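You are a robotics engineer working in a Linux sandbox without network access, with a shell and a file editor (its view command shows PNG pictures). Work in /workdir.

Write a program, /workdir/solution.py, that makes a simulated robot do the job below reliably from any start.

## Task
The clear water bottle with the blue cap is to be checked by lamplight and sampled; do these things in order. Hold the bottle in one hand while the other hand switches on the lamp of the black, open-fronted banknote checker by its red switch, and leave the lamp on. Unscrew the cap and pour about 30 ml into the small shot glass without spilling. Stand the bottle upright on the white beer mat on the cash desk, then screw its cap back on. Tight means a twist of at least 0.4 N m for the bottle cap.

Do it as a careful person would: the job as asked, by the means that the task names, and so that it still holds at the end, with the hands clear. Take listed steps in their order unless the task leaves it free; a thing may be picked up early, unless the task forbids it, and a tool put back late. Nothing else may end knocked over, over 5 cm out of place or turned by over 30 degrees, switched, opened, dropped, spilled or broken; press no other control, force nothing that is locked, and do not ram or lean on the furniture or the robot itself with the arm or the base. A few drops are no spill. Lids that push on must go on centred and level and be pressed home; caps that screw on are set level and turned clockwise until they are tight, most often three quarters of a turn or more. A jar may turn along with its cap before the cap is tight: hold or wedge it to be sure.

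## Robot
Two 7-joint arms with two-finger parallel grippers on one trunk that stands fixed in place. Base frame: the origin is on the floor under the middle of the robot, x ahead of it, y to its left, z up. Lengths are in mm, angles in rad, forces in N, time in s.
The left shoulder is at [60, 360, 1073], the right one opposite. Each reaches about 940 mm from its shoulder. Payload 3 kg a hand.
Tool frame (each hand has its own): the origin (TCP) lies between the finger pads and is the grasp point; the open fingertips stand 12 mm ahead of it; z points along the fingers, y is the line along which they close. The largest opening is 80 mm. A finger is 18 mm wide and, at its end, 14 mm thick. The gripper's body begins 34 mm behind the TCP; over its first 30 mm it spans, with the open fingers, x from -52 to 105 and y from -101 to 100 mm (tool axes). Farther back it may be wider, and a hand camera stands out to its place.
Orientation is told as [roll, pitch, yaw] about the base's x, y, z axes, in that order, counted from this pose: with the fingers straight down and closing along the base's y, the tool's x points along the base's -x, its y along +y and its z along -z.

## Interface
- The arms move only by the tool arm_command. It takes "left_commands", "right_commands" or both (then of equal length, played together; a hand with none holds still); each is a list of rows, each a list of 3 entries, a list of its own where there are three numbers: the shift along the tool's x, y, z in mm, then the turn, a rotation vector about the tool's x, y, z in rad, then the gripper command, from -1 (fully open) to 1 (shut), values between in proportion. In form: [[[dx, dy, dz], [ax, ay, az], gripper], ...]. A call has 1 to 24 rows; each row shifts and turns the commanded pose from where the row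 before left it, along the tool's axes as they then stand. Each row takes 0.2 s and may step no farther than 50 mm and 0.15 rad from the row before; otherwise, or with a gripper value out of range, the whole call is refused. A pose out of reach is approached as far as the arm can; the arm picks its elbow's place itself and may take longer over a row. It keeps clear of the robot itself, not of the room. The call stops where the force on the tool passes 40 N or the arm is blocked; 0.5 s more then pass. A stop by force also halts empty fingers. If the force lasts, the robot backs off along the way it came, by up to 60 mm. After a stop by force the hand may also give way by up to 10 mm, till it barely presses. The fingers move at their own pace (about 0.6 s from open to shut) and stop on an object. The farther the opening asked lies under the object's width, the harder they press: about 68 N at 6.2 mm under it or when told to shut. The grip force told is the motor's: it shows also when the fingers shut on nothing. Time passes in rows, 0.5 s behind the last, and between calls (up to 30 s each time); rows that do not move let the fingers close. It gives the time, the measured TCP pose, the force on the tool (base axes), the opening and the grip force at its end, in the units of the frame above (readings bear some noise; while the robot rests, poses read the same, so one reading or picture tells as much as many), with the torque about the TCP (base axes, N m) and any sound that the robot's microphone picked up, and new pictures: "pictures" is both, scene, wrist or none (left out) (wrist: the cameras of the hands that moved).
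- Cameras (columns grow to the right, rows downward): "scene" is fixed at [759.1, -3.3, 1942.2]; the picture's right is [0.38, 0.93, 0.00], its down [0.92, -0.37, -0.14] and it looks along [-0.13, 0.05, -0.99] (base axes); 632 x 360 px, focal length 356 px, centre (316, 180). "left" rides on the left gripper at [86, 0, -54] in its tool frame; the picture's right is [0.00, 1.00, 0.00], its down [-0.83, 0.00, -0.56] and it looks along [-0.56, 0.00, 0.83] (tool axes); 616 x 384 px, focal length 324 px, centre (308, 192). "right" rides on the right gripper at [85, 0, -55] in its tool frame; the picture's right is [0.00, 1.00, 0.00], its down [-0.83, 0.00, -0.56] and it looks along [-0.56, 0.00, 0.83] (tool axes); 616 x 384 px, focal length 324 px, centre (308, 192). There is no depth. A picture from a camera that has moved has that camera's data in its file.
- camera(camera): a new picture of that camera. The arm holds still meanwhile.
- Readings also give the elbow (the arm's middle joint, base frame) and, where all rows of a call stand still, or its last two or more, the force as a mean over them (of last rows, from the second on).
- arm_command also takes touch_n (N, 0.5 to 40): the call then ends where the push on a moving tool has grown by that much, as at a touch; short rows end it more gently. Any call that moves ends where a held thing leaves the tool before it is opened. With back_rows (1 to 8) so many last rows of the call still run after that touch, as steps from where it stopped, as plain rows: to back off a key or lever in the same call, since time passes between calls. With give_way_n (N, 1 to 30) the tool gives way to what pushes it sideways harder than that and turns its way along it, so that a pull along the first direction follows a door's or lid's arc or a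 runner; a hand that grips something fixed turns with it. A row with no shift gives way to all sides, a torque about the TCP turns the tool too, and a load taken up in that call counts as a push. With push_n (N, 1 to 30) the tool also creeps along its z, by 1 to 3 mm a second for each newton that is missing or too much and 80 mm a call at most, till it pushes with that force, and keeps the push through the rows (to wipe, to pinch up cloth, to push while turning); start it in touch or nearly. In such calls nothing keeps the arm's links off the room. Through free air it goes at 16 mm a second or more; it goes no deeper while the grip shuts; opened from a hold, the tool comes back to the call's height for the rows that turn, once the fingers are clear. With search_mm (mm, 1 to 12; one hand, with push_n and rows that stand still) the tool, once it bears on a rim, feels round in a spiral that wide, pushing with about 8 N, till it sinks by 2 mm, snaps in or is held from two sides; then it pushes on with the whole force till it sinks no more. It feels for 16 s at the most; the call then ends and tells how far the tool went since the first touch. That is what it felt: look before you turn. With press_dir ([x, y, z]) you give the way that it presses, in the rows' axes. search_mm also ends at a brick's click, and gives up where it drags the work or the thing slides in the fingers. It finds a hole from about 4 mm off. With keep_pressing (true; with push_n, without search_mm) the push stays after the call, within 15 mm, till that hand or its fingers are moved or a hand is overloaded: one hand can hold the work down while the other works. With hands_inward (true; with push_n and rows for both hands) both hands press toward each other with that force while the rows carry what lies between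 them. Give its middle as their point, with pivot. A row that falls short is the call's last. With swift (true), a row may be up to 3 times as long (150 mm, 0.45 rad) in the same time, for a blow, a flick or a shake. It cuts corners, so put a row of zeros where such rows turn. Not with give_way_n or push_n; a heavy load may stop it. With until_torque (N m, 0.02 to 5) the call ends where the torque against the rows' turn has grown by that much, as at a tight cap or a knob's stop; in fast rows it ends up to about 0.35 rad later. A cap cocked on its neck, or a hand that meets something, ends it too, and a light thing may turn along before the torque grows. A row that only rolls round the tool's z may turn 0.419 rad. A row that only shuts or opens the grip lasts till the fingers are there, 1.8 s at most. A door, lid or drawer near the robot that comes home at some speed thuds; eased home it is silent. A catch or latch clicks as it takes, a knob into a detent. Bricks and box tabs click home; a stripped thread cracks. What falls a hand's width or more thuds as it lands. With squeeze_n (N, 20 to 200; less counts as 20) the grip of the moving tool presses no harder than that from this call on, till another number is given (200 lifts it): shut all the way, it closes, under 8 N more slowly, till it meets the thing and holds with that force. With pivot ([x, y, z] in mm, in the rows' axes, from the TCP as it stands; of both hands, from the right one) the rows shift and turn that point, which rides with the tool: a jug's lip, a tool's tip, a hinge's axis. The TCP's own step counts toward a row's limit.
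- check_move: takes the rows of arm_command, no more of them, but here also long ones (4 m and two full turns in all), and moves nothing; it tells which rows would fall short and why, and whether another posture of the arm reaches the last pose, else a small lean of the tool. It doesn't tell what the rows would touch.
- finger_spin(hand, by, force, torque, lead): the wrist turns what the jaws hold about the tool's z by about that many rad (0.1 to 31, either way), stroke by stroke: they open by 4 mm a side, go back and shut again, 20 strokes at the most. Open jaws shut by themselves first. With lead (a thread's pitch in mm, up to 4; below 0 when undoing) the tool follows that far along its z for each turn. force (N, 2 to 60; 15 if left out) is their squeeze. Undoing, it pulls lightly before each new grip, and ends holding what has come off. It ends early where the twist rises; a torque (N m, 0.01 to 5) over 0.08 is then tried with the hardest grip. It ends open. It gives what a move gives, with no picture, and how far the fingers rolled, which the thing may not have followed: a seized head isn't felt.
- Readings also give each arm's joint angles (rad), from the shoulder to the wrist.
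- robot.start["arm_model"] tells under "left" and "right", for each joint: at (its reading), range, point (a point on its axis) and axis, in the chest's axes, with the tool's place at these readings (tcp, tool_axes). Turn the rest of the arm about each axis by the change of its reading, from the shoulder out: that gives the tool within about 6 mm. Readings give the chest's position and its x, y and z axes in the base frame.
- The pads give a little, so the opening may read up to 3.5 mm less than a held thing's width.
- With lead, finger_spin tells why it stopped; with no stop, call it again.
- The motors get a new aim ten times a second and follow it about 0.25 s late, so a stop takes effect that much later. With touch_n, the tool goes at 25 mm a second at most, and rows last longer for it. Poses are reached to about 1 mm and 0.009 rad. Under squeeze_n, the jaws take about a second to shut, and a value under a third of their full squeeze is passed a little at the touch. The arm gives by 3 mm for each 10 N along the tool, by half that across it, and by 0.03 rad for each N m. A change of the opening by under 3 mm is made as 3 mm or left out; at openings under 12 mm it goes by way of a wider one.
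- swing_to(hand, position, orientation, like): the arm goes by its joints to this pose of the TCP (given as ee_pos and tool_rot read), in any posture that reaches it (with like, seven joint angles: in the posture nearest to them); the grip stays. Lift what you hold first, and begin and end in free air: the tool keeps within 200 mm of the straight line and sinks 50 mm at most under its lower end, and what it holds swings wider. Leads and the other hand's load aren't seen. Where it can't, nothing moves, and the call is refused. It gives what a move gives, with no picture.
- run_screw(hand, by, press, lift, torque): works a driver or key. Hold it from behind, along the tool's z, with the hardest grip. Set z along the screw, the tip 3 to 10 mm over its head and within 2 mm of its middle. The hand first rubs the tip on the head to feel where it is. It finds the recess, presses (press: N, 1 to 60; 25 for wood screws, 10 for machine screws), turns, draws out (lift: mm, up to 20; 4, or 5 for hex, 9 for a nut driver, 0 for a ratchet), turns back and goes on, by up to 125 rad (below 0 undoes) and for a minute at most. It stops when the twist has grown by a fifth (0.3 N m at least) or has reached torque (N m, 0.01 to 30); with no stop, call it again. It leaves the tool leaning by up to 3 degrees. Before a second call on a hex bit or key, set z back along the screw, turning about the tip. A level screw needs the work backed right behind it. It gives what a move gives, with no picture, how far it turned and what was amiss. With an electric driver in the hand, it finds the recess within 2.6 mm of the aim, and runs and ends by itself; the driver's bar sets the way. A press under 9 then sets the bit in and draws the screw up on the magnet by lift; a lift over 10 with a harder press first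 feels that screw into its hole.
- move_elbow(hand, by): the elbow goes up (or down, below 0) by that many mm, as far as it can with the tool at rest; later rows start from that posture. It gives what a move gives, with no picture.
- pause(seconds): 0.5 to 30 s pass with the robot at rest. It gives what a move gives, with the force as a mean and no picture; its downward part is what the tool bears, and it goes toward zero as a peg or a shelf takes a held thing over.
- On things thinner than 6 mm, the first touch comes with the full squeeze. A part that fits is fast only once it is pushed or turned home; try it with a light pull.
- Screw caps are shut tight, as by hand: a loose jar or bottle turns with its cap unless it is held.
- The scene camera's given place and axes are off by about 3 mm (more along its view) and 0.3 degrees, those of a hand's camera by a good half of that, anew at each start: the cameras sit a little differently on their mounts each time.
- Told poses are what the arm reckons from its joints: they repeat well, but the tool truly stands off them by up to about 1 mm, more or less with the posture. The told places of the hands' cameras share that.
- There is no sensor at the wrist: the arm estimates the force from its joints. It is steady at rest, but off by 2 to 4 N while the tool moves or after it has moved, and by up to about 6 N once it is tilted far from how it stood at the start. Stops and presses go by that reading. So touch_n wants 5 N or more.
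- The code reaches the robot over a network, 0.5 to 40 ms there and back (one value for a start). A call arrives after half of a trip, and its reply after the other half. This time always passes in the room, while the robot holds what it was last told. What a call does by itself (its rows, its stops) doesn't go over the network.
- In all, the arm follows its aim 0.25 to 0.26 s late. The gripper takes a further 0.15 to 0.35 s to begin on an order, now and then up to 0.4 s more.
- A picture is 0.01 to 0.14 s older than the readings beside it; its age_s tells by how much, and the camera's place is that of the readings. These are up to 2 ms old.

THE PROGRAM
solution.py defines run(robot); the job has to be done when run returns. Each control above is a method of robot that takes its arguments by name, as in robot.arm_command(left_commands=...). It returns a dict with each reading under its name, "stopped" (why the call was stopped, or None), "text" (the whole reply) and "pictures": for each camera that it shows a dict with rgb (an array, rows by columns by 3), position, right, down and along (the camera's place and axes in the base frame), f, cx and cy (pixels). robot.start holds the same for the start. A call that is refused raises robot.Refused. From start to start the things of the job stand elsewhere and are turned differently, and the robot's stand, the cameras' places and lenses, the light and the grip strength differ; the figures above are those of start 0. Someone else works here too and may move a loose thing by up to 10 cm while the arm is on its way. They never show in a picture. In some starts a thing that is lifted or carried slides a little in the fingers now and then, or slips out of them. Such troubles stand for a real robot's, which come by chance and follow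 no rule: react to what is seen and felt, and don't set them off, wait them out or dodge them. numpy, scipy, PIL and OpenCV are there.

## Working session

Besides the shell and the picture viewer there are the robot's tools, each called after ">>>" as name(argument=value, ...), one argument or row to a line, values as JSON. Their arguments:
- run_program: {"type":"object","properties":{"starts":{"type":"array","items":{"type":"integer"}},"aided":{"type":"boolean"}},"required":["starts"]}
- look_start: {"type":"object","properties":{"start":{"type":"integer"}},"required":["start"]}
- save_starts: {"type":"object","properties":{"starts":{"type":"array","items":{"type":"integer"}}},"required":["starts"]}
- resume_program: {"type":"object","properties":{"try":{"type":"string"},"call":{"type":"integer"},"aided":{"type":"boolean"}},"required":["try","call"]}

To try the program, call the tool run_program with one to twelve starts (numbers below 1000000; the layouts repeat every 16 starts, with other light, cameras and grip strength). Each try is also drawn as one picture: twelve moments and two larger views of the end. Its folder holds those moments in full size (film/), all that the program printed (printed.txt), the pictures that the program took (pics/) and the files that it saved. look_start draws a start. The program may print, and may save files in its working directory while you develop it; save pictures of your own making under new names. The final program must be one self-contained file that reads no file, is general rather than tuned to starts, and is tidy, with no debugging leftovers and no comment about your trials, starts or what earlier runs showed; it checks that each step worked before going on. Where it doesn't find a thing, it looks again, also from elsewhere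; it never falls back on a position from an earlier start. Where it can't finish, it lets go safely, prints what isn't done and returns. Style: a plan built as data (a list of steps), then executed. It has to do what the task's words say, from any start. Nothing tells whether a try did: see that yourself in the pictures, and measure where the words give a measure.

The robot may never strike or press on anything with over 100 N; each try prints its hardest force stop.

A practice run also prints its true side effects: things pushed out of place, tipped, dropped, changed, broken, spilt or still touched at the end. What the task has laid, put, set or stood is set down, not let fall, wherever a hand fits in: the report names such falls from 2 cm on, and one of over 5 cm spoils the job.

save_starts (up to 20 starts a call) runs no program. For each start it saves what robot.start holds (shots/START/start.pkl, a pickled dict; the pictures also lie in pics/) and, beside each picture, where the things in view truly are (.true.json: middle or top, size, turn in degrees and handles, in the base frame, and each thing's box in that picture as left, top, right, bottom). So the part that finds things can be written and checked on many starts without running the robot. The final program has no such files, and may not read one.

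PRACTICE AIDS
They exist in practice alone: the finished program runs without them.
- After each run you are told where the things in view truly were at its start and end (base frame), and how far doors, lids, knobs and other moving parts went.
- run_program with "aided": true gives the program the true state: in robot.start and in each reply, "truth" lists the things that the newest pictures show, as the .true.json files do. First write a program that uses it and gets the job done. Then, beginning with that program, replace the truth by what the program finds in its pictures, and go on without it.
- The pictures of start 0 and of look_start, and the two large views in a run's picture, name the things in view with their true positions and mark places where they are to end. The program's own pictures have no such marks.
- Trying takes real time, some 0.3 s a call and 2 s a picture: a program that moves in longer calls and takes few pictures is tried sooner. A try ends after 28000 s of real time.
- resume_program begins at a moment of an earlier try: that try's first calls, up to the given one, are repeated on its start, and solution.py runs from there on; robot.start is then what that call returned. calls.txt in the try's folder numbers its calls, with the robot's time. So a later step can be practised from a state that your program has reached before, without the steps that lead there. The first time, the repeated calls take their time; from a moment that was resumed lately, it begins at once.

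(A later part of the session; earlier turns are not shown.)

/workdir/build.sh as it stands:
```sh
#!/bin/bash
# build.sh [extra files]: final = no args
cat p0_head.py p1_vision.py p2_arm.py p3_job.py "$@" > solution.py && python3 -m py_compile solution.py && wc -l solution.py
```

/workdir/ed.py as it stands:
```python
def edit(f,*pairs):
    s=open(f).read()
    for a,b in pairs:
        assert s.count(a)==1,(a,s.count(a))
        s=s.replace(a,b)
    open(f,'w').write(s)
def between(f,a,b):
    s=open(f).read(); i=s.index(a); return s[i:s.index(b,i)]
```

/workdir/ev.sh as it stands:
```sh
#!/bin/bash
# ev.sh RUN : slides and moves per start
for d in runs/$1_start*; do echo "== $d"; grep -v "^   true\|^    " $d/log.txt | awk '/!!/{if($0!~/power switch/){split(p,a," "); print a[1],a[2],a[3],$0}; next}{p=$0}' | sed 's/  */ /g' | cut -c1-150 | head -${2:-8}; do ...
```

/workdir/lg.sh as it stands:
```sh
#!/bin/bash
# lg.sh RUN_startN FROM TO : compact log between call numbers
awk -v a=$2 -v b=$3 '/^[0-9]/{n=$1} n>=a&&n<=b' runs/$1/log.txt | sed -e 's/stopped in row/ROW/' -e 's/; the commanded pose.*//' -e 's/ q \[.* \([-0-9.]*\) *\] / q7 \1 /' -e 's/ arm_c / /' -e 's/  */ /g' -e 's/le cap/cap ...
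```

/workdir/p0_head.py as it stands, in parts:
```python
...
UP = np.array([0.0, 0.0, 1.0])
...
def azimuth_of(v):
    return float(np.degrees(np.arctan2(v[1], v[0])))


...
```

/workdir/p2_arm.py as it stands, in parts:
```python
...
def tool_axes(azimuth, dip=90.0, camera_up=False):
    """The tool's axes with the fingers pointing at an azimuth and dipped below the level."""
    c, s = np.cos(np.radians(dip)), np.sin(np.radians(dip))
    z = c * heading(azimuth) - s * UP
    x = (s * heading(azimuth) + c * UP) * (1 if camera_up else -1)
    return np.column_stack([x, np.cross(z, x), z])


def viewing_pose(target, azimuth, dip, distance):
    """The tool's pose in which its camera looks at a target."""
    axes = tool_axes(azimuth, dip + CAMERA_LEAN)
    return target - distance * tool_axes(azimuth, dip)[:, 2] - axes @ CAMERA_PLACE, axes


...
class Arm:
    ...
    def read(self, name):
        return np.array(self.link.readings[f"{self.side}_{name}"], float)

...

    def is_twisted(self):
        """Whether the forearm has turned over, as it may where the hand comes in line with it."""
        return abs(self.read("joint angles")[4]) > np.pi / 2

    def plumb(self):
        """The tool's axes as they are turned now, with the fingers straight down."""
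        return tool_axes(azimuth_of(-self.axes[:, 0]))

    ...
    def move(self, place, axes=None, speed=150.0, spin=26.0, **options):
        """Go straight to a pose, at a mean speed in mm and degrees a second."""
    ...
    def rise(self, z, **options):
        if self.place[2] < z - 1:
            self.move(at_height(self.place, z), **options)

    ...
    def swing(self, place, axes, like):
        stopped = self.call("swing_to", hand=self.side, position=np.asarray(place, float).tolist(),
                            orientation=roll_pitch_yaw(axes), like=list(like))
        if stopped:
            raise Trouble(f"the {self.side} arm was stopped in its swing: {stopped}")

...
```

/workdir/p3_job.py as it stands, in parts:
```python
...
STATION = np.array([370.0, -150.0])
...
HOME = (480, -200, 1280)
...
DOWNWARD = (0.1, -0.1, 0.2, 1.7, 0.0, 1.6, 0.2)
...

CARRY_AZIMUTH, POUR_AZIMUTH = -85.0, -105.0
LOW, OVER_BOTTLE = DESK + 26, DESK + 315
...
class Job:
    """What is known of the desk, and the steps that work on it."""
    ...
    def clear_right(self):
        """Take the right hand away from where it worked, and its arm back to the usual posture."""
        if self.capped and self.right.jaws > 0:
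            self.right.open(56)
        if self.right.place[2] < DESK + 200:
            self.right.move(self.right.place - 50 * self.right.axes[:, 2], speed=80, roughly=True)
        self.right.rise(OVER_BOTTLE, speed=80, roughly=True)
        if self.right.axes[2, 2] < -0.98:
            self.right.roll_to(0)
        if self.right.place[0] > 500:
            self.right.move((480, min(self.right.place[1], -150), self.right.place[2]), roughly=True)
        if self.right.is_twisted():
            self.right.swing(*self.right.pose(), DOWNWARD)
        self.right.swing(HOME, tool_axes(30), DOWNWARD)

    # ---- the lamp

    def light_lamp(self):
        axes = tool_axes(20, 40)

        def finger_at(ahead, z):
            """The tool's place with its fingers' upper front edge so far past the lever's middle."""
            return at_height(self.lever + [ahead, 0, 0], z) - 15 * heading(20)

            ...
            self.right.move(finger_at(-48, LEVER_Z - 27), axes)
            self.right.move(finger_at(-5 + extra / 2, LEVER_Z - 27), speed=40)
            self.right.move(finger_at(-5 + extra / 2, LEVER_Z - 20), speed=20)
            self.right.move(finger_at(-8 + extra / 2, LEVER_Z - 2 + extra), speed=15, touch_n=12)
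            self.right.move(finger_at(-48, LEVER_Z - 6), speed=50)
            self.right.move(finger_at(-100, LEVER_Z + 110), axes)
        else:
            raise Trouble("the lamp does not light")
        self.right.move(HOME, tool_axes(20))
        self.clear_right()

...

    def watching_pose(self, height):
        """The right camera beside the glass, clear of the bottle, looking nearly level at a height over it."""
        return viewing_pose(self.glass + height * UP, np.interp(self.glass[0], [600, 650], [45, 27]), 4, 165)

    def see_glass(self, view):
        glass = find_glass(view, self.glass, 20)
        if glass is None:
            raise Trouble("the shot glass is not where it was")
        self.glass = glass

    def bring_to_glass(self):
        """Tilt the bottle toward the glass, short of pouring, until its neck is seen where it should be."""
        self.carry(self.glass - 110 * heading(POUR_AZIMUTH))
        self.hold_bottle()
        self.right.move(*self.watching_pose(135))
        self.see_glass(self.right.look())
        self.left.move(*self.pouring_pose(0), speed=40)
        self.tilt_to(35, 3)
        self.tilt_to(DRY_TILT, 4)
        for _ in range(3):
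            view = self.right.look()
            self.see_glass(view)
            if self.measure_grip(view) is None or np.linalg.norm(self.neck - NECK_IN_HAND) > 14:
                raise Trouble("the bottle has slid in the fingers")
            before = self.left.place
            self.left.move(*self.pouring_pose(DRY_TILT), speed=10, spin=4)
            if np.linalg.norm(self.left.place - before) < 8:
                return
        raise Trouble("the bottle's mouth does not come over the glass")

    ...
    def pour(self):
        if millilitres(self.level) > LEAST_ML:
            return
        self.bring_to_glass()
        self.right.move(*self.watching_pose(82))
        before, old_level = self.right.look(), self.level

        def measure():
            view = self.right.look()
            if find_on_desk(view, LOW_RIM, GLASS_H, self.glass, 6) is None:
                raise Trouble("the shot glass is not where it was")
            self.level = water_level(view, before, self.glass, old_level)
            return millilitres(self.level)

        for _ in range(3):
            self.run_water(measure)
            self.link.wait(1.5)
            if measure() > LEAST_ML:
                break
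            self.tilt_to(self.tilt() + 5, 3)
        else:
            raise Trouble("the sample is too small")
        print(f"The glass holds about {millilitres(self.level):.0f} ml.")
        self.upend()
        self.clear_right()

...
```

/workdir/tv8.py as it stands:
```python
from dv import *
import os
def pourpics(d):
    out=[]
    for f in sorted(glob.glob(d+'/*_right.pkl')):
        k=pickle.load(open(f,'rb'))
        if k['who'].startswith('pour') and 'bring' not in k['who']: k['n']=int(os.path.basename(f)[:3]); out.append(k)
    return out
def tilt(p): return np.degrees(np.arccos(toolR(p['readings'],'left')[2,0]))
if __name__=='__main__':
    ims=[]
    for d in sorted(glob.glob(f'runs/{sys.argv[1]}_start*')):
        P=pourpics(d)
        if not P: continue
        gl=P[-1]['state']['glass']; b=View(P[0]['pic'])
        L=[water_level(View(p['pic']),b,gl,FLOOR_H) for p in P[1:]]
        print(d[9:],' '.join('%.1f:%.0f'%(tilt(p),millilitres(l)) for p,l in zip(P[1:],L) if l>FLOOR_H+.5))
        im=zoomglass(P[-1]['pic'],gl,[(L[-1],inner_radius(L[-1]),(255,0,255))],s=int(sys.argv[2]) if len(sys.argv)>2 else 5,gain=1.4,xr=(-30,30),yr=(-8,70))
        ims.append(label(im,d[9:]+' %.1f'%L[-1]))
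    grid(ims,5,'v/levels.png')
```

```bash
cd /workdir && cat > x9.py <<'E'
_WATCH = False
G = [(678,-129),(583,-164),(636,-69),(596,-120),(635,-147),(567,-186),(578,-79),(693,-236),(655,-118),(584,-138),(630,-105),(622,-56),(618,-153),(564,-216),(653,-78)]
def run(robot):
    j = Job(robot); r = j.right; j.capped = False
    def q(): return "%.1f/%.1f" % tuple(r.read("joint angles")[4:6])
    def wp(g, h, dip, az):
        return viewing_pose(g + (h - 165 * np.tan(np.radians(dip))) * UP, az, dip, 165 / np.cos(np.radians(dip)))
    for g in G:
        g = np.array([*g, 900.]); o = "%d %d" % tuple(g[:2])
        for az in (np.interp(g[0], [600, 650], [45, 27]), 27):
            try:
                r.swing(HOME, tool_axes(30), DOWNWARD)
                b = g + [28, 106, 248]; r.move(*viewing_pose(b, azimuth_of(b[:2] - STATION), 24, 195)); o += " | " + q()
                r.move(*wp(g, 146, 25, az)); o += " " + q()
                r.move(*wp(g, 94, 19, az)); o += " " + q()
                r.move(r.place - 50 * r.axes[:, 2], speed=80, roughly=True); r.rise(OVER_BOTTLE, speed=80, roughly=True); o += " " + q()
            except Trouble as t: o += str(t)[:30]
        print(o)
E
./build.sh dev.py x9.py
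```

```text
1037 solution.py
```

>>> run_program(
  starts=[7],
  aided=true,
)

```text
start 7: the program ran to its end; ended at 335 s after 180 calls; force stops 0; side effects: none; picture: runs/029_start7/film.png
truly, at the start (base frame, mm): water bottle middle [793.0, 172.0, 1019.0], turned 3.0 degrees; note checker power switch middle [959.0, -200.0, 1021.0], turned to -25.0 degrees (shut -25.0, open 25.0); shot glass middle [693.0, -236.0, 930.0], turned 152.0 degrees; beer mat middle [605.0, -76.0, 901.0], turned 121.0 degrees; bottle cap middle [793.0, 172.0, 1132.0], turned 3.0 degrees; one-unit coin middle [600.0, 265.0, 901.0], turned -107.0 degrees; card terminal clear key middle [717.0, -301.0, 939.0], slid to -0.0 (shut 0.0, open 3.0); ink pad middle [620.0, 180.0, 906.0], turned -90.0 degrees
truly, at the end (base frame, mm): water bottle middle [793.0, 172.0, 1019.0], turned 3.0 degrees; note checker power switch middle [959.0, -200.0, 1021.0], turned to -25.0 degrees (shut -25.0, open 25.0); shot glass middle [693.0, -236.0, 930.0], turned 152.0 degrees; beer mat middle [605.0, -76.0, 901.0], turned 121.0 degrees; bottle cap middle [793.0, 172.0, 1132.0], turned 3.0 degrees; card terminal clear key middle [717.0, -301.0, 939.0], slid to -0.0 (shut 0.0, open 3.0); banknote middle [770.0, -110.0, 900.0], its own corners [[742.0, -42.0, 900.0], [730.0, -172.0, 900.0], [798.0, -178.0, 901.0], [810.0, -48.0, 900.0]], 100% lying open; card terminal 7 key middle [744.0, -301.0, 939.0], slid to -0.0 (shut 0.0, open 3.0); card terminal 0 key middle [717.0, -330.0, 939.0], slid to -0.0 (shut 0.0, open 3.0); card terminal 4 key middle [771.0, -301.0, 939.0], slid to -0.0 (shut 0.0, open 3.0); card terminal 8 key middle [744.0, -330.0, 939.0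], slid to -0.0 (shut 0.0, open 3.0); card terminal OK key middle [717.0, -359.0, 939.0], slid to -0.0 (shut 0.0, open 3.0); banknote without a foil stripe middle [750.0, 50.0, 900.0], its own corners [[709.0, 111.0, 900.0], [723.0, -18.0, 900.0], [791.0, -11.0, 900.0], [777.0, 118.0, 900.0]], 100% lying open; card terminal 5 key middle [771.0, -330.0, 939.0], slid to -0.0 (shut 0.0, open 3.0); card terminal 1 key middle [798.0, -301.0, 939.0], slid to -0.0 (shut 0.0, open 3.0); payment card middle [610.0, -370.0, 900.0], turned -90.0 degrees
truly, parts that move: note checker power switch turns from -25 (shut) to 25 (open) degrees: -25 at the start, -25 to -25 on the way, -25 at the end; card terminal clear key slides from 0 (shut) to 3 (open) mm: -0 at the start, -0 to -0 on the way, -0 at the end; card terminal 0 key slides from 0 (shut) to 3 (open) mm: -0 at the start, -0 to -0 on the way, -0 at the end; card terminal 7 key slides from 0 (shut) to 3 (open) mm: -0 at the start, -0 to -0 on the way, -0 at the end; card terminal OK key slides from 0 (shut) to 3 (open) mm: -0 at the start, -0 to -0 on the way, -0 at the end; card terminal 8 key slides from 0 (shut) to 3 (open) mm: -0 at the start, -0 to -0 on the way, -0 at the end; coin counter crank turns from 0 (shut) to 360 (open) degrees: -0 at the start, -0 to -0 on the way, -0 at the end; card terminal 4 key slides from 0 (shut) to 3 (open) mm: -0 at the start, -0 to -0 on the way, -0 at the end
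678 -129 | -0.1/0.7 0.2/0.3 0.7/0.0 0.2/0.6 | -0.1/0.7 0.2/0.3 0.7/0.0 0.2/0.6
583 -164 | -0.1/0.7 0.4/0.3 0.8/0.2 0.3/0.7 | -0.1/0.7 0.1/0.2 0.4/-0.1 0.1/0.6
636 -69 | -0.0/0.7 0.2/0.2 0.6/0.0 0.2/0.6 | -0.0/0.7 0.0/0.2 -0.0/-0.0 0.0/0.5
596 -120 | -0.0/0.7 0.5/0.3 1.1/0.2 0.3/0.7 | -0.0/0.7 0.1/0.2 0.4/-0.1 0.1/0.6
635 -147 | -0.1/0.7 0.4/0.3 1.0/0.1 0.3/0.6 | -0.1/0.7 0.2/0.2 0.9/0.0 0.2/0.6
567 -186 | -0.1/0.7 0.3/0.4 0.6/0.1 0.2/0.7 | -0.1/0.7 0.1/0.2 0.2/-0.1 0.0/0.6
578 -79 | 0.1/0.7 0.5/0.3 1.1/0.1 0.3/0.6 | 0.1/0.7 0.0/0.2 -0.1/-0.1 -0.0/0.6
693 -236 | -0.3/0.8 0.5/0.3 1.0/0.2 0.3/0.6 | -0.3/0.8 0.5/0.3 1.0/0.2 0.3/0.6
655 -118 | -0.1/0.7 0.2/0.2 0.6/0.0 0.2/0.5 | -0.1/0.7 0.2/0.3 0.6/-0.0 0.2/0.6
584 -138 | -0.0/0.7 0.5/0.3 1.0/0.2 0.3/0.7 | -0.0/0.7 0.1/0.2 0.4/-0.1 0.1/0.6
630 -105 | -0.0/0.7 0.3/0.3 0.9/0.1 0.3/0.6 | -0.0/0.7 0.1/0.2 0.5/-0.0 0.1/0.6
622 -56 | 0.0/0.7 0.3/0.3 0.9/0.1 0.3/0.6 | 0.0/0.7 -0.0/0.2 -0.3/-0.0 -0.0/0.5
618 -153 | -0.1/0.7 0.4/0.3 1.1/0.2 0.3/0.6 | -0.1/0.7 0.2/0.2 0.8/-0.0 0.1/0.6
564 -216 | -0.2/0.7 0.2/0.4 0.4/0.1 0.1/0.8 | -0.2/0.8 0.0/0.2 0.1/-0.1 0.0/0.7
653 -78 | -0.0/0.7 0.1/0.2 0.2/-0.0 0.1/0.5 | -0.0/0.7 0.1/0.2 0.2/-0.0 0.1/0.5
```

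```bash
cd /workdir
python3 - <<'E'
from ed import *
f='p3_job.py'
edit(f,(between(f,"        if self.right.place[0] > 500:","    # ---- the lamp"),'''        self.right.move(HOME, tool_axes(30), roughly=True)
        self.right.swing(HOME, tool_axes(30), DOWNWARD)

'''),
("        self.right.move(HOME, tool_axes(20))\n",""),
(between(f,"    def watching_pose","    def see_glass"),'''    def watch_glass(self, height, dip):
        """Put the right camera beside the glass, clear of the bottle, looking at a height over the desk."""
        self.right.move(*viewing_pose(self.glass + height * UP, WATCH_AZIMUTH, dip, 178))

'''),
("self.right.move(*self.watching_pose(135))","self.watch_glass(125, 25)"),
("self.right.move(*self.watching_pose(82))","self.watch_glass(37, 19)"),
("CARRY_AZIMUTH, POUR_AZIMUTH = -85.0, -105.0","CARRY_AZIMUTH, POUR_AZIMUTH, WATCH_AZIMUTH = -85.0, -105.0, 33.0"))
edit('p2_arm.py',(between('p2_arm.py',"    def is_twisted","    def plumb"),""))
E
cat > x3.py <<'E'
_WATCH = True
E
./build.sh dev.py x3.py; sed -n '/def clear_right/,/def light_lamp/p' p3_job.py
```

```text
1012 solution.py
    def clear_right(self):
        """Take the right hand away from where it worked, and its arm back to the usual posture."""
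        if self.capped and self.right.jaws > 0:
            self.right.open(56)
        if self.right.place[2] < DESK + 200:
            self.right.move(self.right.place - 50 * self.right.axes[:, 2], speed=80, roughly=True)
        self.right.rise(OVER_BOTTLE, speed=80, roughly=True)
        if self.right.axes[2, 2] < -0.98:
            self.right.roll_to(0)
        self.right.move(HOME, tool_axes(30), roughly=True)
        self.right.swing(HOME, tool_axes(30), DOWNWARD)

    # ---- the lamp

    def light_lamp(self):
```

>>> run_program(
  starts=[38,43,45,39],
  aided=true,
)

```text
start 38: the program ran to its end; ended at 268 s after 329 calls; force stops 0; side effects: none; picture: runs/030_start38/film.png
truly, at the start (base frame, mm): water bottle middle [604.0, 219.0, 1019.0], turned 71.0 degrees; note checker power switch middle [959.0, -50.0, 1021.0], turned to -25.0 degrees (shut -25.0, open 25.0); shot glass middle [578.0, -79.0, 930.0], turned 166.0 degrees; beer mat middle [641.0, 23.0, 901.0], turned -2.0 degrees; bottle cap middle [604.0, 219.0, 1132.0], turned 71.0 degrees; till coffee key middle [800.0, -370.0, 1085.0], slid to -0.0 (shut 0.0, open 3.0); card terminal OK key middle [717.0, -209.0, 939.0], slid to -0.0 (shut 0.0, open 3.0); card terminal 0 key middle [717.0, -180.0, 939.0], slid to -0.0 (shut 0.0, open 3.0); card terminal clear key middle [717.0, -151.0, 939.0], slid to -0.0 (shut 0.0, open 3.0); till soda key middle [800.0, -425.0, 1085.0], slid to -0.0 (shut 0.0, open 3.0); card terminal 9 key middle [744.0, -209.0, 939.0], slid to -0.0 (shut 0.0, open 3.0); card terminal 8 key middle [744.0, -180.0, 939.0], slid to -0.0 (shut 0.0, open 3.0); payment card middle [610.0, -220.0, 900.0], turned -90.0 degrees; card terminal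 7 key middle [744.0, -151.0, 939.0], slid to -0.0 (shut 0.0, open 3.0); till half key middle [860.0, -370.0, 1085.0], slid to -0.0 (shut 0.0, open 3.0); card terminal 6 key middle [771.0, -209.0, 939.0], slid to -0.0 (shut 0.0, open 3.0)
truly, at the end (base frame, mm): water bottle middle [643.0, 25.0, 1021.0], turned 40.0 degrees; note checker power switch middle [959.0, -50.0, 1033.0], turned to 24.9 degrees (shut -25.0, open 25.0); shot glass middle [578.0, -79.0, 930.0], turned 166.0 degrees; beer mat middle [641.0, 23.0, 901.0], turned -2.0 degrees; bottle cap middle [643.0, 25.0, 1134.0], turned 56.0 degrees; card terminal clear key middle [717.0, -151.0, 939.0], slid to -0.0 (shut 0.0, open 3.0); card terminal 0 key middle [717.0, -180.0, 939.0], slid to -0.0 (shut 0.0, open 3.0); card terminal 7 key middle [744.0, -151.0, 939.0], slid to -0.0 (shut 0.0, open 3.0); card terminal OK key middle [717.0, -209.0, 939.0], slid to -0.0 (shut 0.0, open 3.0); card terminal 8 key middle [744.0, -180.0, 939.0], slid to -0.0 (shut 0.0, open 3.0); banknote without a foil stripe middle [750.0, 200.0, 900.0], its own corners [[709.0, 261.0, 900.0], [723.0, 132.0, 900.0], [791.0, 139.0, 900.0], [777.0, 268.0, 900.0]], 100% lying open; coin counter crank middle [847.0, 225.0, 945.0], turned to -0.0 degrees (shut 0.0, open 360.0); payment card middle [610.0, -220.0, 900.0], turned -90.0 degrees; card terminal 4 key middle [771.0, -151.0, 939.0], slid to -0.0 (shut 0.0, open 3.0); card terminal 9 key middle [744.0, -209.0, 939.0], slid to -0.0 (shut 0.0, open 3.0); banknote middle [770.0, 40.0, 900.0], its own corners [[742.0, 108.0, 900.0], [730.0, -22.0, 900.0], [798.0, -27.0, 901.0], [809.0, 102.0, 900.0]], 100% lying open
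truly, parts that move: note checker power switch turns from -25 (shut) to 25 (open) degrees: -25 at the start, -25 to 24.9 on the way, 24.9 at the end; till coffee key slides from 0 (shut) to 3 (open) mm: -0 at the start, -0 to -0 on the way, -0 at the end; card terminal OK key slides from 0 (shut) to 3 (open) mm: -0 at the start, -0 to -0 on the way, -0 at the end; card terminal 0 key slides from 0 (shut) to 3 (open) mm: -0 at the start, -0 to -0 on the way, -0 at the end; card terminal clear key slides from 0 (shut) to 3 (open) mm: -0 at the start, -0 to -0 on the way, -0 at the end; till soda key slides from 0 (shut) to 3 (open) mm: -0 at the start, -0 to -0 on the way, -0 at the end; card terminal 9 key slides from 0 (shut) to 3 (open) mm: -0 at the start, -0 to -0 on the way, -0 at the end; card terminal 8 key slides from 0 (shut) to 3 (open) mm: -0 at the start, -0 to -0 on the way, -0 at the end
The glass holds about 30 ml.
Done.

start 43: the program ran to its end; ended at 293 s after 363 calls; force stops 0; side effects: none; picture: runs/030_start43/film.png
truly, at the start (base frame, mm): water bottle middle [804.0, 274.0, 1019.0], turned -179.0 degrees; note checker power switch middle [959.0, -100.0, 1021.0], turned to -25.0 degrees (shut -25.0, open 25.0); shot glass middle [622.0, -56.0, 930.0], turned 142.0 degrees; beer mat middle [569.0, 162.0, 901.0], turned -97.0 degrees; bottle cap middle [804.0, 274.0, 1132.0], turned -179.0 degrees; ink pad middle [620.0, 280.0, 906.0], turned -90.0 degrees; one-unit coin middle [600.0, 365.0, 901.0], turned -107.0 degrees; one-unit coin middle [600.0, 400.0, 901.0], turned -60.0 degrees; two-unit coin middle [600.0, 435.0, 901.0], turned 15.0 degrees; brass token middle [640.0, 400.0, 901.0], turned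 -88.0 degrees; two-unit coin middle [600.0, 470.0, 901.0], turned 170.0 degrees; brass token middle [640.0, 435.0, 901.0], turned 59.0 degrees; half-unit coin middle [640.0, 470.0, 901.0], turned 31.0 degrees; card terminal clear key middle [717.0, -201.0, 939.0], slid to -0.0 (shut 0.0, open 3.0)
truly, at the end (base frame, mm): water bottle middle [570.0, 166.0, 1021.0], turned 131.0 degrees; note checker power switch middle [960.0, -100.0, 1033.0], turned to 24.9 degrees (shut -25.0, open 25.0); shot glass middle [622.0, -56.0, 930.0], turned 142.0 degrees; beer mat middle [569.0, 162.0, 901.0], turned -97.0 degrees; bottle cap middle [570.0, 166.0, 1134.0], turned 154.0 degrees; ink pad middle [620.0, 280.0, 906.0], turned -90.0 degrees; one-unit coin middle [600.0, 365.0, 901.0], turned -107.0 degrees; one-unit coin middle [600.0, 400.0, 901.0], turned -60.0 degrees; brass token middle [640.0, 400.0, 901.0], turned -88.0 degrees
truly, parts that move: note checker power switch turns from -25 (shut) to 25 (open) degrees: -25 at the start, -25 to 24.9 on the way, 24.9 at the end; card terminal clear key slides from 0 (shut) to 3 (open) mm: -0 at the start, -0 to -0 on the way, -0 at the end; label printer print key slides from 0 (shut) to 3 (open) mm: -0 at the start, -0 to -0 on the way, -0 at the end; coin counter crank turns from 0 (shut) to 360 (open) degrees: -0 at the start, -0 to -0 on the way, -0 at the end; token drawer slides from 0 (shut) to 336 (open) mm: 0 at the start, 0 to 0 on the way, 0 at the end; card terminal 1 key slides from 0 (shut) to 3 (open) mm: -0 at the start, -0 to -0 on the way, -0 at the end; card terminal 4 key slides from 0 (shut) to 3 (open) mm: -0 at the start, -0 to -0 on the way, -0 at the end; card terminal 2 key slides from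 0 (shut) to 3 (open) mm: -0 at the start, -0 to -0 on the way, -0 at the end
The glass holds about 34 ml.
Done.

start 45: the program ran to its end; ended at 288 s after 346 calls; force stops 1, the hardest at 40 N; side effects: none; picture: runs/030_start45/film.png
truly, at the start (base frame, mm): water bottle middle [730.0, 203.0, 1019.0], turned 32.0 degrees; note checker power switch middle [959.0, -200.0, 1021.0], turned to -25.0 degrees (shut -25.0, open 25.0); shot glass middle [564.0, -216.0, 930.0], turned 127.0 degrees; beer mat middle [670.0, -204.0, 901.0], turned 95.0 degrees; bottle cap middle [730.0, 203.0, 1132.0], turned 32.0 degrees; ink pad middle [620.0, 180.0, 906.0], turned -90.0 degrees; one-unit coin middle [600.0, 265.0, 901.0], turned -107.0 degrees; one-unit coin middle [600.0, 300.0, 901.0], turned -60.0 degrees; brass token middle [640.0, 300.0, 901.0], turned -88.0 degrees; two-unit coin middle [600.0, 335.0, 901.0], turned 15.0 degrees; card terminal clear key middle [717.0, -301.0, 939.0], slid to -0.0 (shut 0.0, open 3.0); brass token middle [640.0, 335.0, 901.0], turned 59.0 degrees; card terminal 0 key middle [717.0, -330.0, 939.0], slid to -0.0 (shut 0.0, open 3.0); two-unit coin middle [600.0, 370.0, 901.0], turned 170.0 degrees; card terminal 7 key middle [744.0, -301.0, 939.0], slid to -0.0 (shut 0.0, open 3.0); payment card middle [610.0, -370.0, 900.0], turned -90.0 degrees
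truly, at the end (base frame, mm): water bottle middle [668.0, -203.0, 1021.0], turned -13.0 degrees; note checker power switch middle [959.0, -200.0, 1033.0], turned to 24.9 degrees (shut -25.0, open 25.0); shot glass middle [564.0, -216.0, 930.0], turned 127.0 degrees; beer mat middle [670.0, -204.0, 901.0], turned 95.0 degrees; bottle cap middle [668.0, -203.0, 1134.0], turned -31.0 degrees; card terminal clear key middle [717.0, -301.0, 939.0], slid to -0.0 (shut 0.0, open 3.0); card terminal 0 key middle [717.0, -330.0, 939.0], slid to -0.0 (shut 0.0, open 3.0); card terminal 7 key middle [744.0, -301.0, 939.0], slid to -0.0 (shut 0.0, open 3.0); banknote middle [770.0, -110.0, 900.0], its own corners [[742.0, -42.0, 900.0], [730.0, -172.0, 900.0], [798.0, -178.0, 901.0], [810.0, -48.0, 900.0]], 100% lying open; card terminal OK key middle [717.0, -359.0, 939.0], slid to -0.0 (shut 0.0, open 3.0); card terminal 8 key middle [744.0, -330.0, 939.0], slid to -0.0 (shut 0.0, open 3.0); card terminal 4 key middle [771.0, -301.0, 939.0], slid to -0.0 (shut 0.0, open 3.0); payment card middle [610.0, -370.0, 900.0], turned -90.0 degrees; card terminal 9 key middle [744.0, -359.0, 939.0], slid to -0.0 (shut 0.0, open 3.0); card terminal 1 key middle [798.0, -301.0, 939.0], slid to -0.0 (shut 0.0, open 3.0)
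truly, parts that move: note checker power switch turns from -25 (shut) to 25 (open) degrees: -25 at the start, -25 to 24.9 on the way, 24.9 at the end; card terminal clear key slides from 0 (shut) to 3 (open) mm: -0 at the start, -0 to -0 on the way, -0 at the end; card terminal 0 key slides from 0 (shut) to 3 (open) mm: -0 at the start, -0 to -0 on the way, -0 at the end; card terminal 7 key slides from 0 (shut) to 3 (open) mm: -0 at the start, -0 to -0 on the way, -0 at the end; label printer print key slides from 0 (shut) to 3 (open) mm: -0 at the start, -0 to -0 on the way, -0 at the end; coin counter crank turns from 0 (shut) to 360 (open) degrees: -0 at the start, -0 to -0 on the way, -0 at the end; token drawer slides from 0 (shut) to 336 (open) mm: 0 at the start, 0 to 0 on the way, 0 at the end; card terminal 1 key slides from 0 (shut) to 3 (open) mm: -0 at the start, -0 to -0 on the way, -0 at the end
The glass holds about 33 ml.
Done.

start 39: the program ran to its end; ended at 285 s after 349 calls; force stops 0; side effects: none; picture: runs/030_start39/film.png
truly, at the start (base frame, mm): water bottle middle [793.0, 172.0, 1019.0], turned 3.0 degrees; note checker power switch middle [959.0, -200.0, 1021.0], turned to -25.0 degrees (shut -25.0, open 25.0); shot glass middle [693.0, -236.0, 930.0], turned 152.0 degrees; beer mat middle [605.0, -76.0, 901.0], turned 121.0 degrees; bottle cap middle [793.0, 172.0, 1132.0], turned 3.0 degrees; payment card middle [610.0, -370.0, 900.0], turned -90.0 degrees; card terminal clear key middle [717.0, -301.0, 939.0], slid to -0.0 (shut 0.0, open 3.0); card terminal 0 key middle [717.0, -330.0, 939.0], slid to -0.0 (shut 0.0, open 3.0); card terminal OK key middle [717.0, -359.0, 939.0], slid to -0.0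 (shut 0.0, open 3.0); card terminal 7 key middle [744.0, -301.0, 939.0], slid to -0.0 (shut 0.0, open 3.0); card terminal 8 key middle [744.0, -330.0, 939.0], slid to -0.0 (shut 0.0, open 3.0); card terminal 9 key middle [744.0, -359.0, 939.0], slid to -0.0 (shut 0.0, open 3.0)
truly, at the end (base frame, mm): water bottle middle [605.0, -80.0, 1021.0], turned -43.0 degrees; note checker power switch middle [960.0, -200.0, 1033.0], turned to 24.9 degrees (shut -25.0, open 25.0); shot glass middle [693.0, -236.0, 930.0], turned 152.0 degrees; beer mat middle [605.0, -76.0, 901.0], turned 121.0 degrees; bottle cap middle [605.0, -80.0, 1134.0], turned -31.0 degrees; ink pad middle [620.0, 180.0, 906.0], turned -90.0 degrees; banknote without a foil stripe middle [750.0, 50.0, 900.0], its own corners [[709.0, 111.0, 900.0], [723.0, -18.0, 900.0], [791.0, -11.0, 900.0], [777.0, 118.0, 900.0]], 100% lying open
truly, parts that move: note checker power switch turns from -25 (shut) to 25 (open) degrees: -25 at the start, -25 to 24.9 on the way, 24.9 at the end; card terminal clear key slides from 0 (shut) to 3 (open) mm: -0 at the start, -0 to -0 on the way, -0 at the end; card terminal 0 key slides from 0 (shut) to 3 (open) mm: -0 at the start, -0 to -0 on the way, -0 at the end; card terminal OK key slides from 0 (shut) to 3 (open) mm: -0 at the start, -0 to -0 on the way, -0 at the end; card terminal 7 key slides from 0 (shut) to 3 (open) mm: -0 at the start, -0 to -0 on the way, -0 at the end; card terminal 8 key slides from 0 (shut) to 3 (open) mm: -0 at the start, -0 to -0 on the way, -0 at the end; card terminal 9 key slides from 0 (shut) to 3 (open) mm: -0 at the start, -0 to -0 on the way, -0 at the end; label printer print key slides from 0 (shut) to 3 (open) mm: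 -0 at the start, -0 to -0 on the way, -0 at the end
The glass holds about 27 ml.
Done.
```

```bash
cd /workdir && python3 tv8.py 030 6; ./ev.sh 030; grep -n -i "passed\|40 N\|blocked" runs/030_start45/log.txt | cut -c1-500 | head -3; n=$(grep -i "passed\|40 N\|blocked" runs/030_start45/log.txt | head -1 | cut -d' ' -f1); ./lg.sh 030_start45 $((n-14)) $((n+12)) 330 | sed -e 's/the force on the tool changed by as much as was asked/touch/'
```

```text
start38 80.0:13 80.0:15 80.0:16 80.0:17 80.0:19 80.0:20 80.0:20 80.0:23 80.0:24 80.0:26 80.0:26 80.0:26 80.0:27 80.0:29 80.0:29 74.1:30
start39 76.3:1 80.4:5 80.4:8 80.4:7 80.4:11 80.4:8 80.4:14 80.4:14 80.4:14 80.4:15 80.8:16 80.9:16 80.9:20 80.9:16 81.3:22 81.3:26 81.3:27 75.3:27
start43 68.5:3 68.5:2 69.4:2 69.6:2 74.4:2 74.4:2 74.4:2 74.4:2 76.4:2 78.9:2 78.9:2 78.9:2 78.9:2 81.3:2 81.5:2 83.5:12 83.5:14 83.5:17 83.5:18 83.5:20 83.5:19 83.5:22 83.5:24 83.5:24 83.5:24 83.5:26 83.5:27 83.5:26 83.5:28 83.5:27 83.5:31 83.5:34 77.7:34
start45 79.7:8 79.7:6 79.7:8 79.7:7 79.9:11 79.9:14 79.9:14 79.9:14 79.9:17 79.9:17 79.9:17 79.9:16 80.4:19 80.4:21 80.4:21 80.4:21 80.4:22 80.6:21 80.9:29 80.9:32 75.0:33
== runs/030_start38
== runs/030_start39
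== runs/030_start43
== runs/030_start45
485:292 t231.3 screw_on:854/start_thread:837 arm_c r [ 669.2 -204.3 1137.2] F [ 2.3  0.3 -1.9] Tz -0.12 w 67.3 31.4 q [ 0.   0.2  0.3  1.6 -0.1  1.3 -3.3] ['stops so far: 1, the hardest at 40 N', 'stopped in row 12 (left hand): the force on the tool passed its limit at 40 N (the readings are from after the stop); the commanded pose is now the measured one']
487:294 t248.5 screw_on:854/start_thread:839 arm_c r [ 664.1 -209.5 1138.1] F [7.7 3.9 5.7] Tz -0.28 w 67.3 31.4 q [-0.   0.2  0.3  1.7 -0.1  1.3 -3.3] ['the right tool went since the first touch: [-4.8, -5.7, 0.8]', 'stops so far: 1, the hardest at 40 N']
489:296 t250.5 screw_on:854/start_thread:842 arm_c r [ 664.8 -208.6 1139.2] F [ 2.2 -0.4  0.5] Tz -0.18 w 67.3 44.3 q [-0.   0.2  0.3  1.7 -0.   1.3 -3.3] ['stops so far: 1, the hardest at 40 N']

279 stand_on_mat:828/mat_under_bottle:815/view_of:476 look right | true bottle [ 669 -204 1021] tilt 0 yaw -10 in hand [2.8 0.7 3.1] cap [ 479 -169 1116] tilt 16 yaw 42 in hand [0.1 0.7 0.1]
 find MAT_FRONT [ 670.4 -204.8 902. ] score 0.75 err [ 0.4 -0.8 0. ]
280 t221.5 screw_on:854/start_thread:835/sight_top:667 r [ 479. -169.9 1184.3] F [ 2. 0.8 -2. ] Tz -0.24 w 67.3 31.4 q7 0.7  | true bottle [ 669 -204 1021] tilt 0 yaw -10 in hand [2.8 0.6 3.1] cap [ 479 -170 1184] tilt 16 yaw 42 in hand [ 0.1 -0.1 0.3]
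282 t223.8 screw_on:854/start_thread:835/sight_top:668 r [ 669.1 -204. 1184.6] F [ 1. 1.5 -0.4] Tz -0.21 w 67.3 31.4 q7 -0.3  | true bottle [ 669 -204 1021] tilt 0 yaw -10 in hand [2.8 0.6 3.2] cap [ 669 -204 1185] tilt 1 yaw 81 in hand [ 0.1 0. -0.4]
284 t224.6 screw_on:854/start_thread:835/sight_top:671 r [ 669.1 -204.2 1184.9] F [ 2.9 0.1 -1.5] Tz -0.15 w 67.3 31.4 q7 -0.2  | true bottle [ 669 -204 1021] tilt 0 yaw -10 in hand [2.8 0.6 3.1] cap [ 669 -204 1185] tilt 1 yaw 76 in hand [ 0. 0.2 -0.1]
286 screw_on:854/start_thread:835/sight_top:672 look right | true bottle [ 669 -204 1021] tilt 0 yaw -10 in hand [2.8 0.6 3.1] cap [ 669 -204 1185] tilt 1 yaw 76 in hand [ 0. 0.2 -0.1]
 find RING [ 670.9 -203.2 1122.2] score 0.99 err [ 1.9 0.8 -1.8]
287 t227.1 screw_on:854/start_thread:835/sight_top:671 r [ 669.3 -203.4 1184.8] F [ 0.5 -0.2 -0.3] Tz -0.08 w 67.3 31.4 q7 -3.3  | true bottle [ 669 -204 1021] tilt 0 yaw -10 in hand [2.8 0.6 3.2] cap [ 669 -203 1185] tilt 0 yaw -105 in hand [-0.1 -0.5 -0.2]
289 screw_on:854/start_thread:835/sight_top:672 look right | true bottle [ 669 -204 1021] tilt 0 yaw -10 in hand [2.8 0.6 3.2] cap [ 669 -203 1185] tilt 0 yaw -105 in hand [-0.1 -0.5 -0.2]
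 find RING [ 667.3 -203.5 1122.2] score 0.99 err [-1.7 0.5 -1.8]
 meeting_point [ 669.1 -203.4 1124.4]
290 t228.5 screw_on:854/start_thread:836 r [ 669.1 -204.1 1165.3] F [2. 0.7 0.1] Tz -0.11 w 67.3 31.4 q7 -3.3  | true bottle [ 669 -204 1021] tilt 0 yaw -10 in hand [2.8 0.6 3.1] cap [ 669 -204 1165] tilt 0 yaw -104 in hand [-0. -0.1 0.3]
292 t231.3 screw_on:854/start_thread:837 r [ 669.2 -204.3 1137.2] F [ 2.3 0.3 -1.9] Tz -0.12 w 67.3 31.4 q7 -3.3 ['stops so far: 1, the hardest at 40 N', 'ROW 12 (left hand): the force on the tool passed its limit at 40 N (the readings are from after the stop) | true bottle [ 669 -204 1021] tilt 0 yaw -10 in hand [2.8 0.7 3.3] c
294 t248.5 screw_on:854/start_thread:839 r [ 664.1 -209.5 1138.1] F [7.7 3.9 5.7] Tz -0.28 w 67.3 31.4 q7 -3.3 ['the right tool went since the first touch: [-4.8, -5.7, 0.8]', 'stops so far: 1, the hardest at 40 N'] | true bottle [ 667 -207 1021] tilt 2 yaw -10 in hand [2. 0.6 3.8] cap [ 665 -209 1138] tilt 1 yaw -103 in hand [ 
296 t250.5 screw_on:854/start_thread:842 r [ 664.8 -208.6 1139.2] F [ 2.2 -0.4 0.5] Tz -0.18 w 67.3 44.3 q7 -3.3 ['stops so far: 1, the hardest at 40 N'] | true bottle [ 669 -205 1021] tilt 0 yaw -10 in hand [2.6 0.9 3.8] cap [ 669 -205 1137] tilt 0 yaw -103 in hand [ 5.3 -1.4 2.3]
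298 t251.4 screw_on:854/start_thread:843/grip_cap:687 r [ 666.7 -206.4 1130.2] F [ 1.3 0.4 -0.8] Tz -0.21 w 67.3 44.3 q7 -3.3 ['stops so far: 1, the hardest at 40 N'] | true bottle [ 669 -204 1021] tilt 0 yaw -10 in hand [2.6 0.8 2.8] cap [ 669 -205 1137] tilt 0 yaw -103 in hand [ 2.6 -0.2 -6.8]
300 t252.3 screw_on:854/start_thread:843/grip_cap:687 r [ 669. -202.9 1135.6] F [ 1.5 -0.1 -0.2] Tz -0.22 w 67.3 44.3 q7 -3.3 ['stops so far: 1, the hardest at 40 N'] | true bottle [ 669 -205 1021] tilt 0 yaw -10 in hand [2.6 0.9 3.8] cap [ 669 -205 1137] tilt 0 yaw -103 in hand [-0.9 1.9 -1.4]
302 t253.8 screw_on:854/start_thread:843/grip_cap:688 r [ 669.3 -203.2 1136.1] F [ 2. -1.1 -0.3] Tz -0.2 w 67.3 31.4 q7 -3.3 ['stops so far: 1, the hardest at 40 N'] | true bottle [ 669 -204 1021] tilt 0 yaw -10 in hand [2.6 0.6 3. ] cap [ 669 -203 1137] tilt 0 yaw -104 in hand [-0.2 -0.3 -0.9]
304 t258.8 screw_on:854/start_thread:844 r [ 668.9 -203.8 1133.4] F [ 0.2 -0.3 2.2] Tz -0.06 w 67.3 31.4 q7 0.8 ['stops so far: 1, the hardest at 40 N'] | true bottle [ 669 -204 1021] tilt 0 yaw -10 in hand [2.7 0.7 2.9] cap [ 669 -204 1135] tilt 0 yaw 16 in hand [-0.2 -0.1 -1.6]
```

View /workdir/v/levels.png

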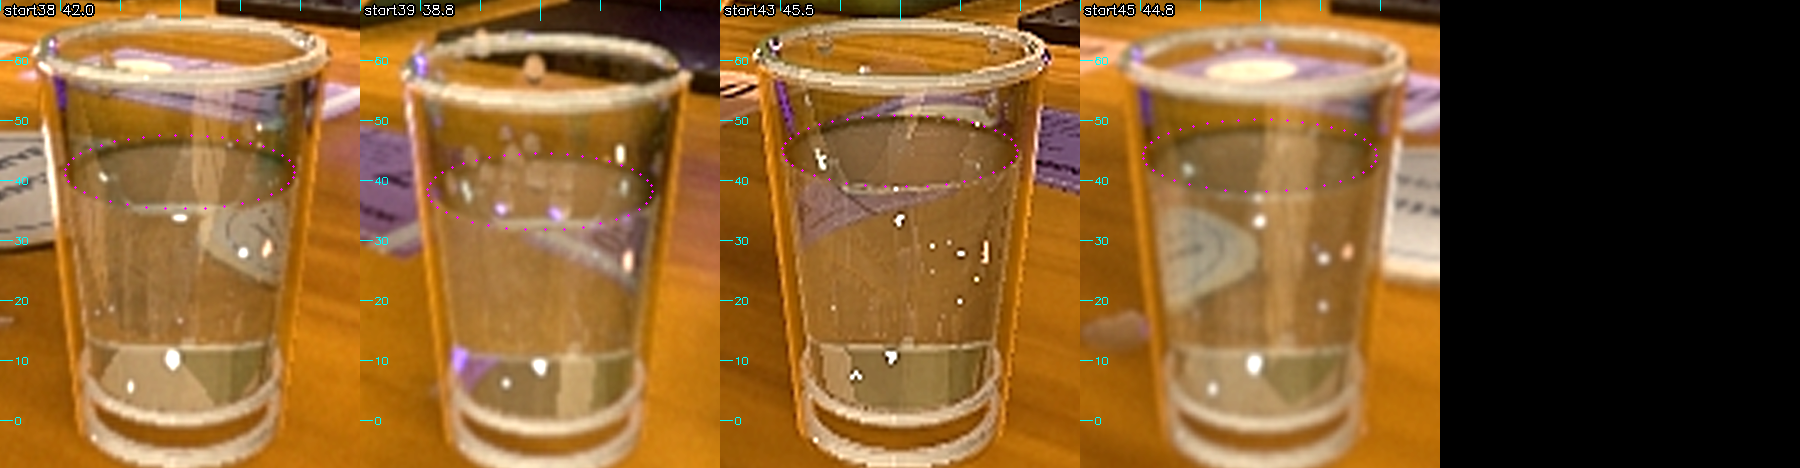

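```bash
cd /workdir && wc -l p0_head.py p1_vision.py p2_arm.py p3_job.py dev.py && cat p0_head.py | head -120
```

```text
   81 p0_head.py
  166 p1_vision.py
  163 p2_arm.py
  524 p3_job.py
   77 dev.py
 1011 total
"""Check a water bottle by lamplight, pour a 30 ml sample, and stand it on the mat with its cap tight.

The left hand holds the bottle throughout. The right hand works the lamp's switch and the cap, and its
camera watches the shot glass fill. Lengths are in mm, angles in degrees, places in the base frame.
"""
import time
from collections import namedtuple

import cv2
import numpy as np
from scipy.spatial.transform import Rotation

UP = np.array([0.0, 0.0, 1.0])
LEVEL = np.eye(3)[:2]
DESK = 900.0
DESK_MIDDLE, DESK_REACH = (710, 50), (190, 450)

# The bottle: radii, and heights over its base.
BOTTLE_R, CAP_R = 34.0, 16.2
BAND_H, GRASP_H, RING_H, CAP_H, MOUTH_H = 111.0, 118.0, 222.0, 232.0, 238.0

# The shot glass, outside and inside; the mat; the lamp's lever.
GLASS_H, RIM_R = 60.0, 22.3
FLOOR_H, FLOOR_R, BRIM_R = 9.0, 15.0, 21.2
MAT_R, MAT_H = 48.0, 2.0
LEVER_Z = DESK + 124.5

SAMPLE_ML, LEAST_ML = 30.0, 26.0
TIGHT_NM = 0.75


class Trouble(Exception):
    """A step did not go as planned."""


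# ---------------------------------------------------------------- geometry

def unit(v):
    return np.asarray(v, float) / np.linalg.norm(v)


def heading(azimuth):
    return np.array([np.cos(np.radians(azimuth)), np.sin(np.radians(azimuth)), 0.0])


def azimuth_of(v):
    return float(np.degrees(np.arctan2(v[1], v[0])))


def at_height(p, z):
    return np.array([p[0], p[1], z], float)


def gap(a, b):
    """The distance between two places, seen from above."""
    return float(np.hypot(a[0] - b[0], a[1] - b[1]))


def turn(axis, degrees):
    return Rotation.from_rotvec(unit(axis) * np.radians(degrees)).as_matrix()


def turn_between(a, b):
    """The rotation vector, in the axes of a, that leads from axes a to axes b."""
    return Rotation.from_matrix(a.T @ b).as_rotvec()


def meeting_point(rays):
    """The point nearest to some rays, each given by two of its points."""
    across = [np.eye(3) - np.outer(unit(b - a), unit(b - a)) for a, b in rays]
    return np.linalg.solve(sum(across), sum(m @ a for m, (a, _) in zip(across, rays)))


def inner_radius(height):
    return FLOOR_R + (BRIM_R - FLOOR_R) * (height - FLOOR_H) / (GLASS_H - FLOOR_H)


def millilitres(height):
    """What the shot glass holds when the water stands this high over the desk."""
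    r = inner_radius(height)
    return np.pi / 3 * (height - FLOOR_H) * (FLOOR_R ** 2 + FLOOR_R * r + r ** 2) / 1000
```

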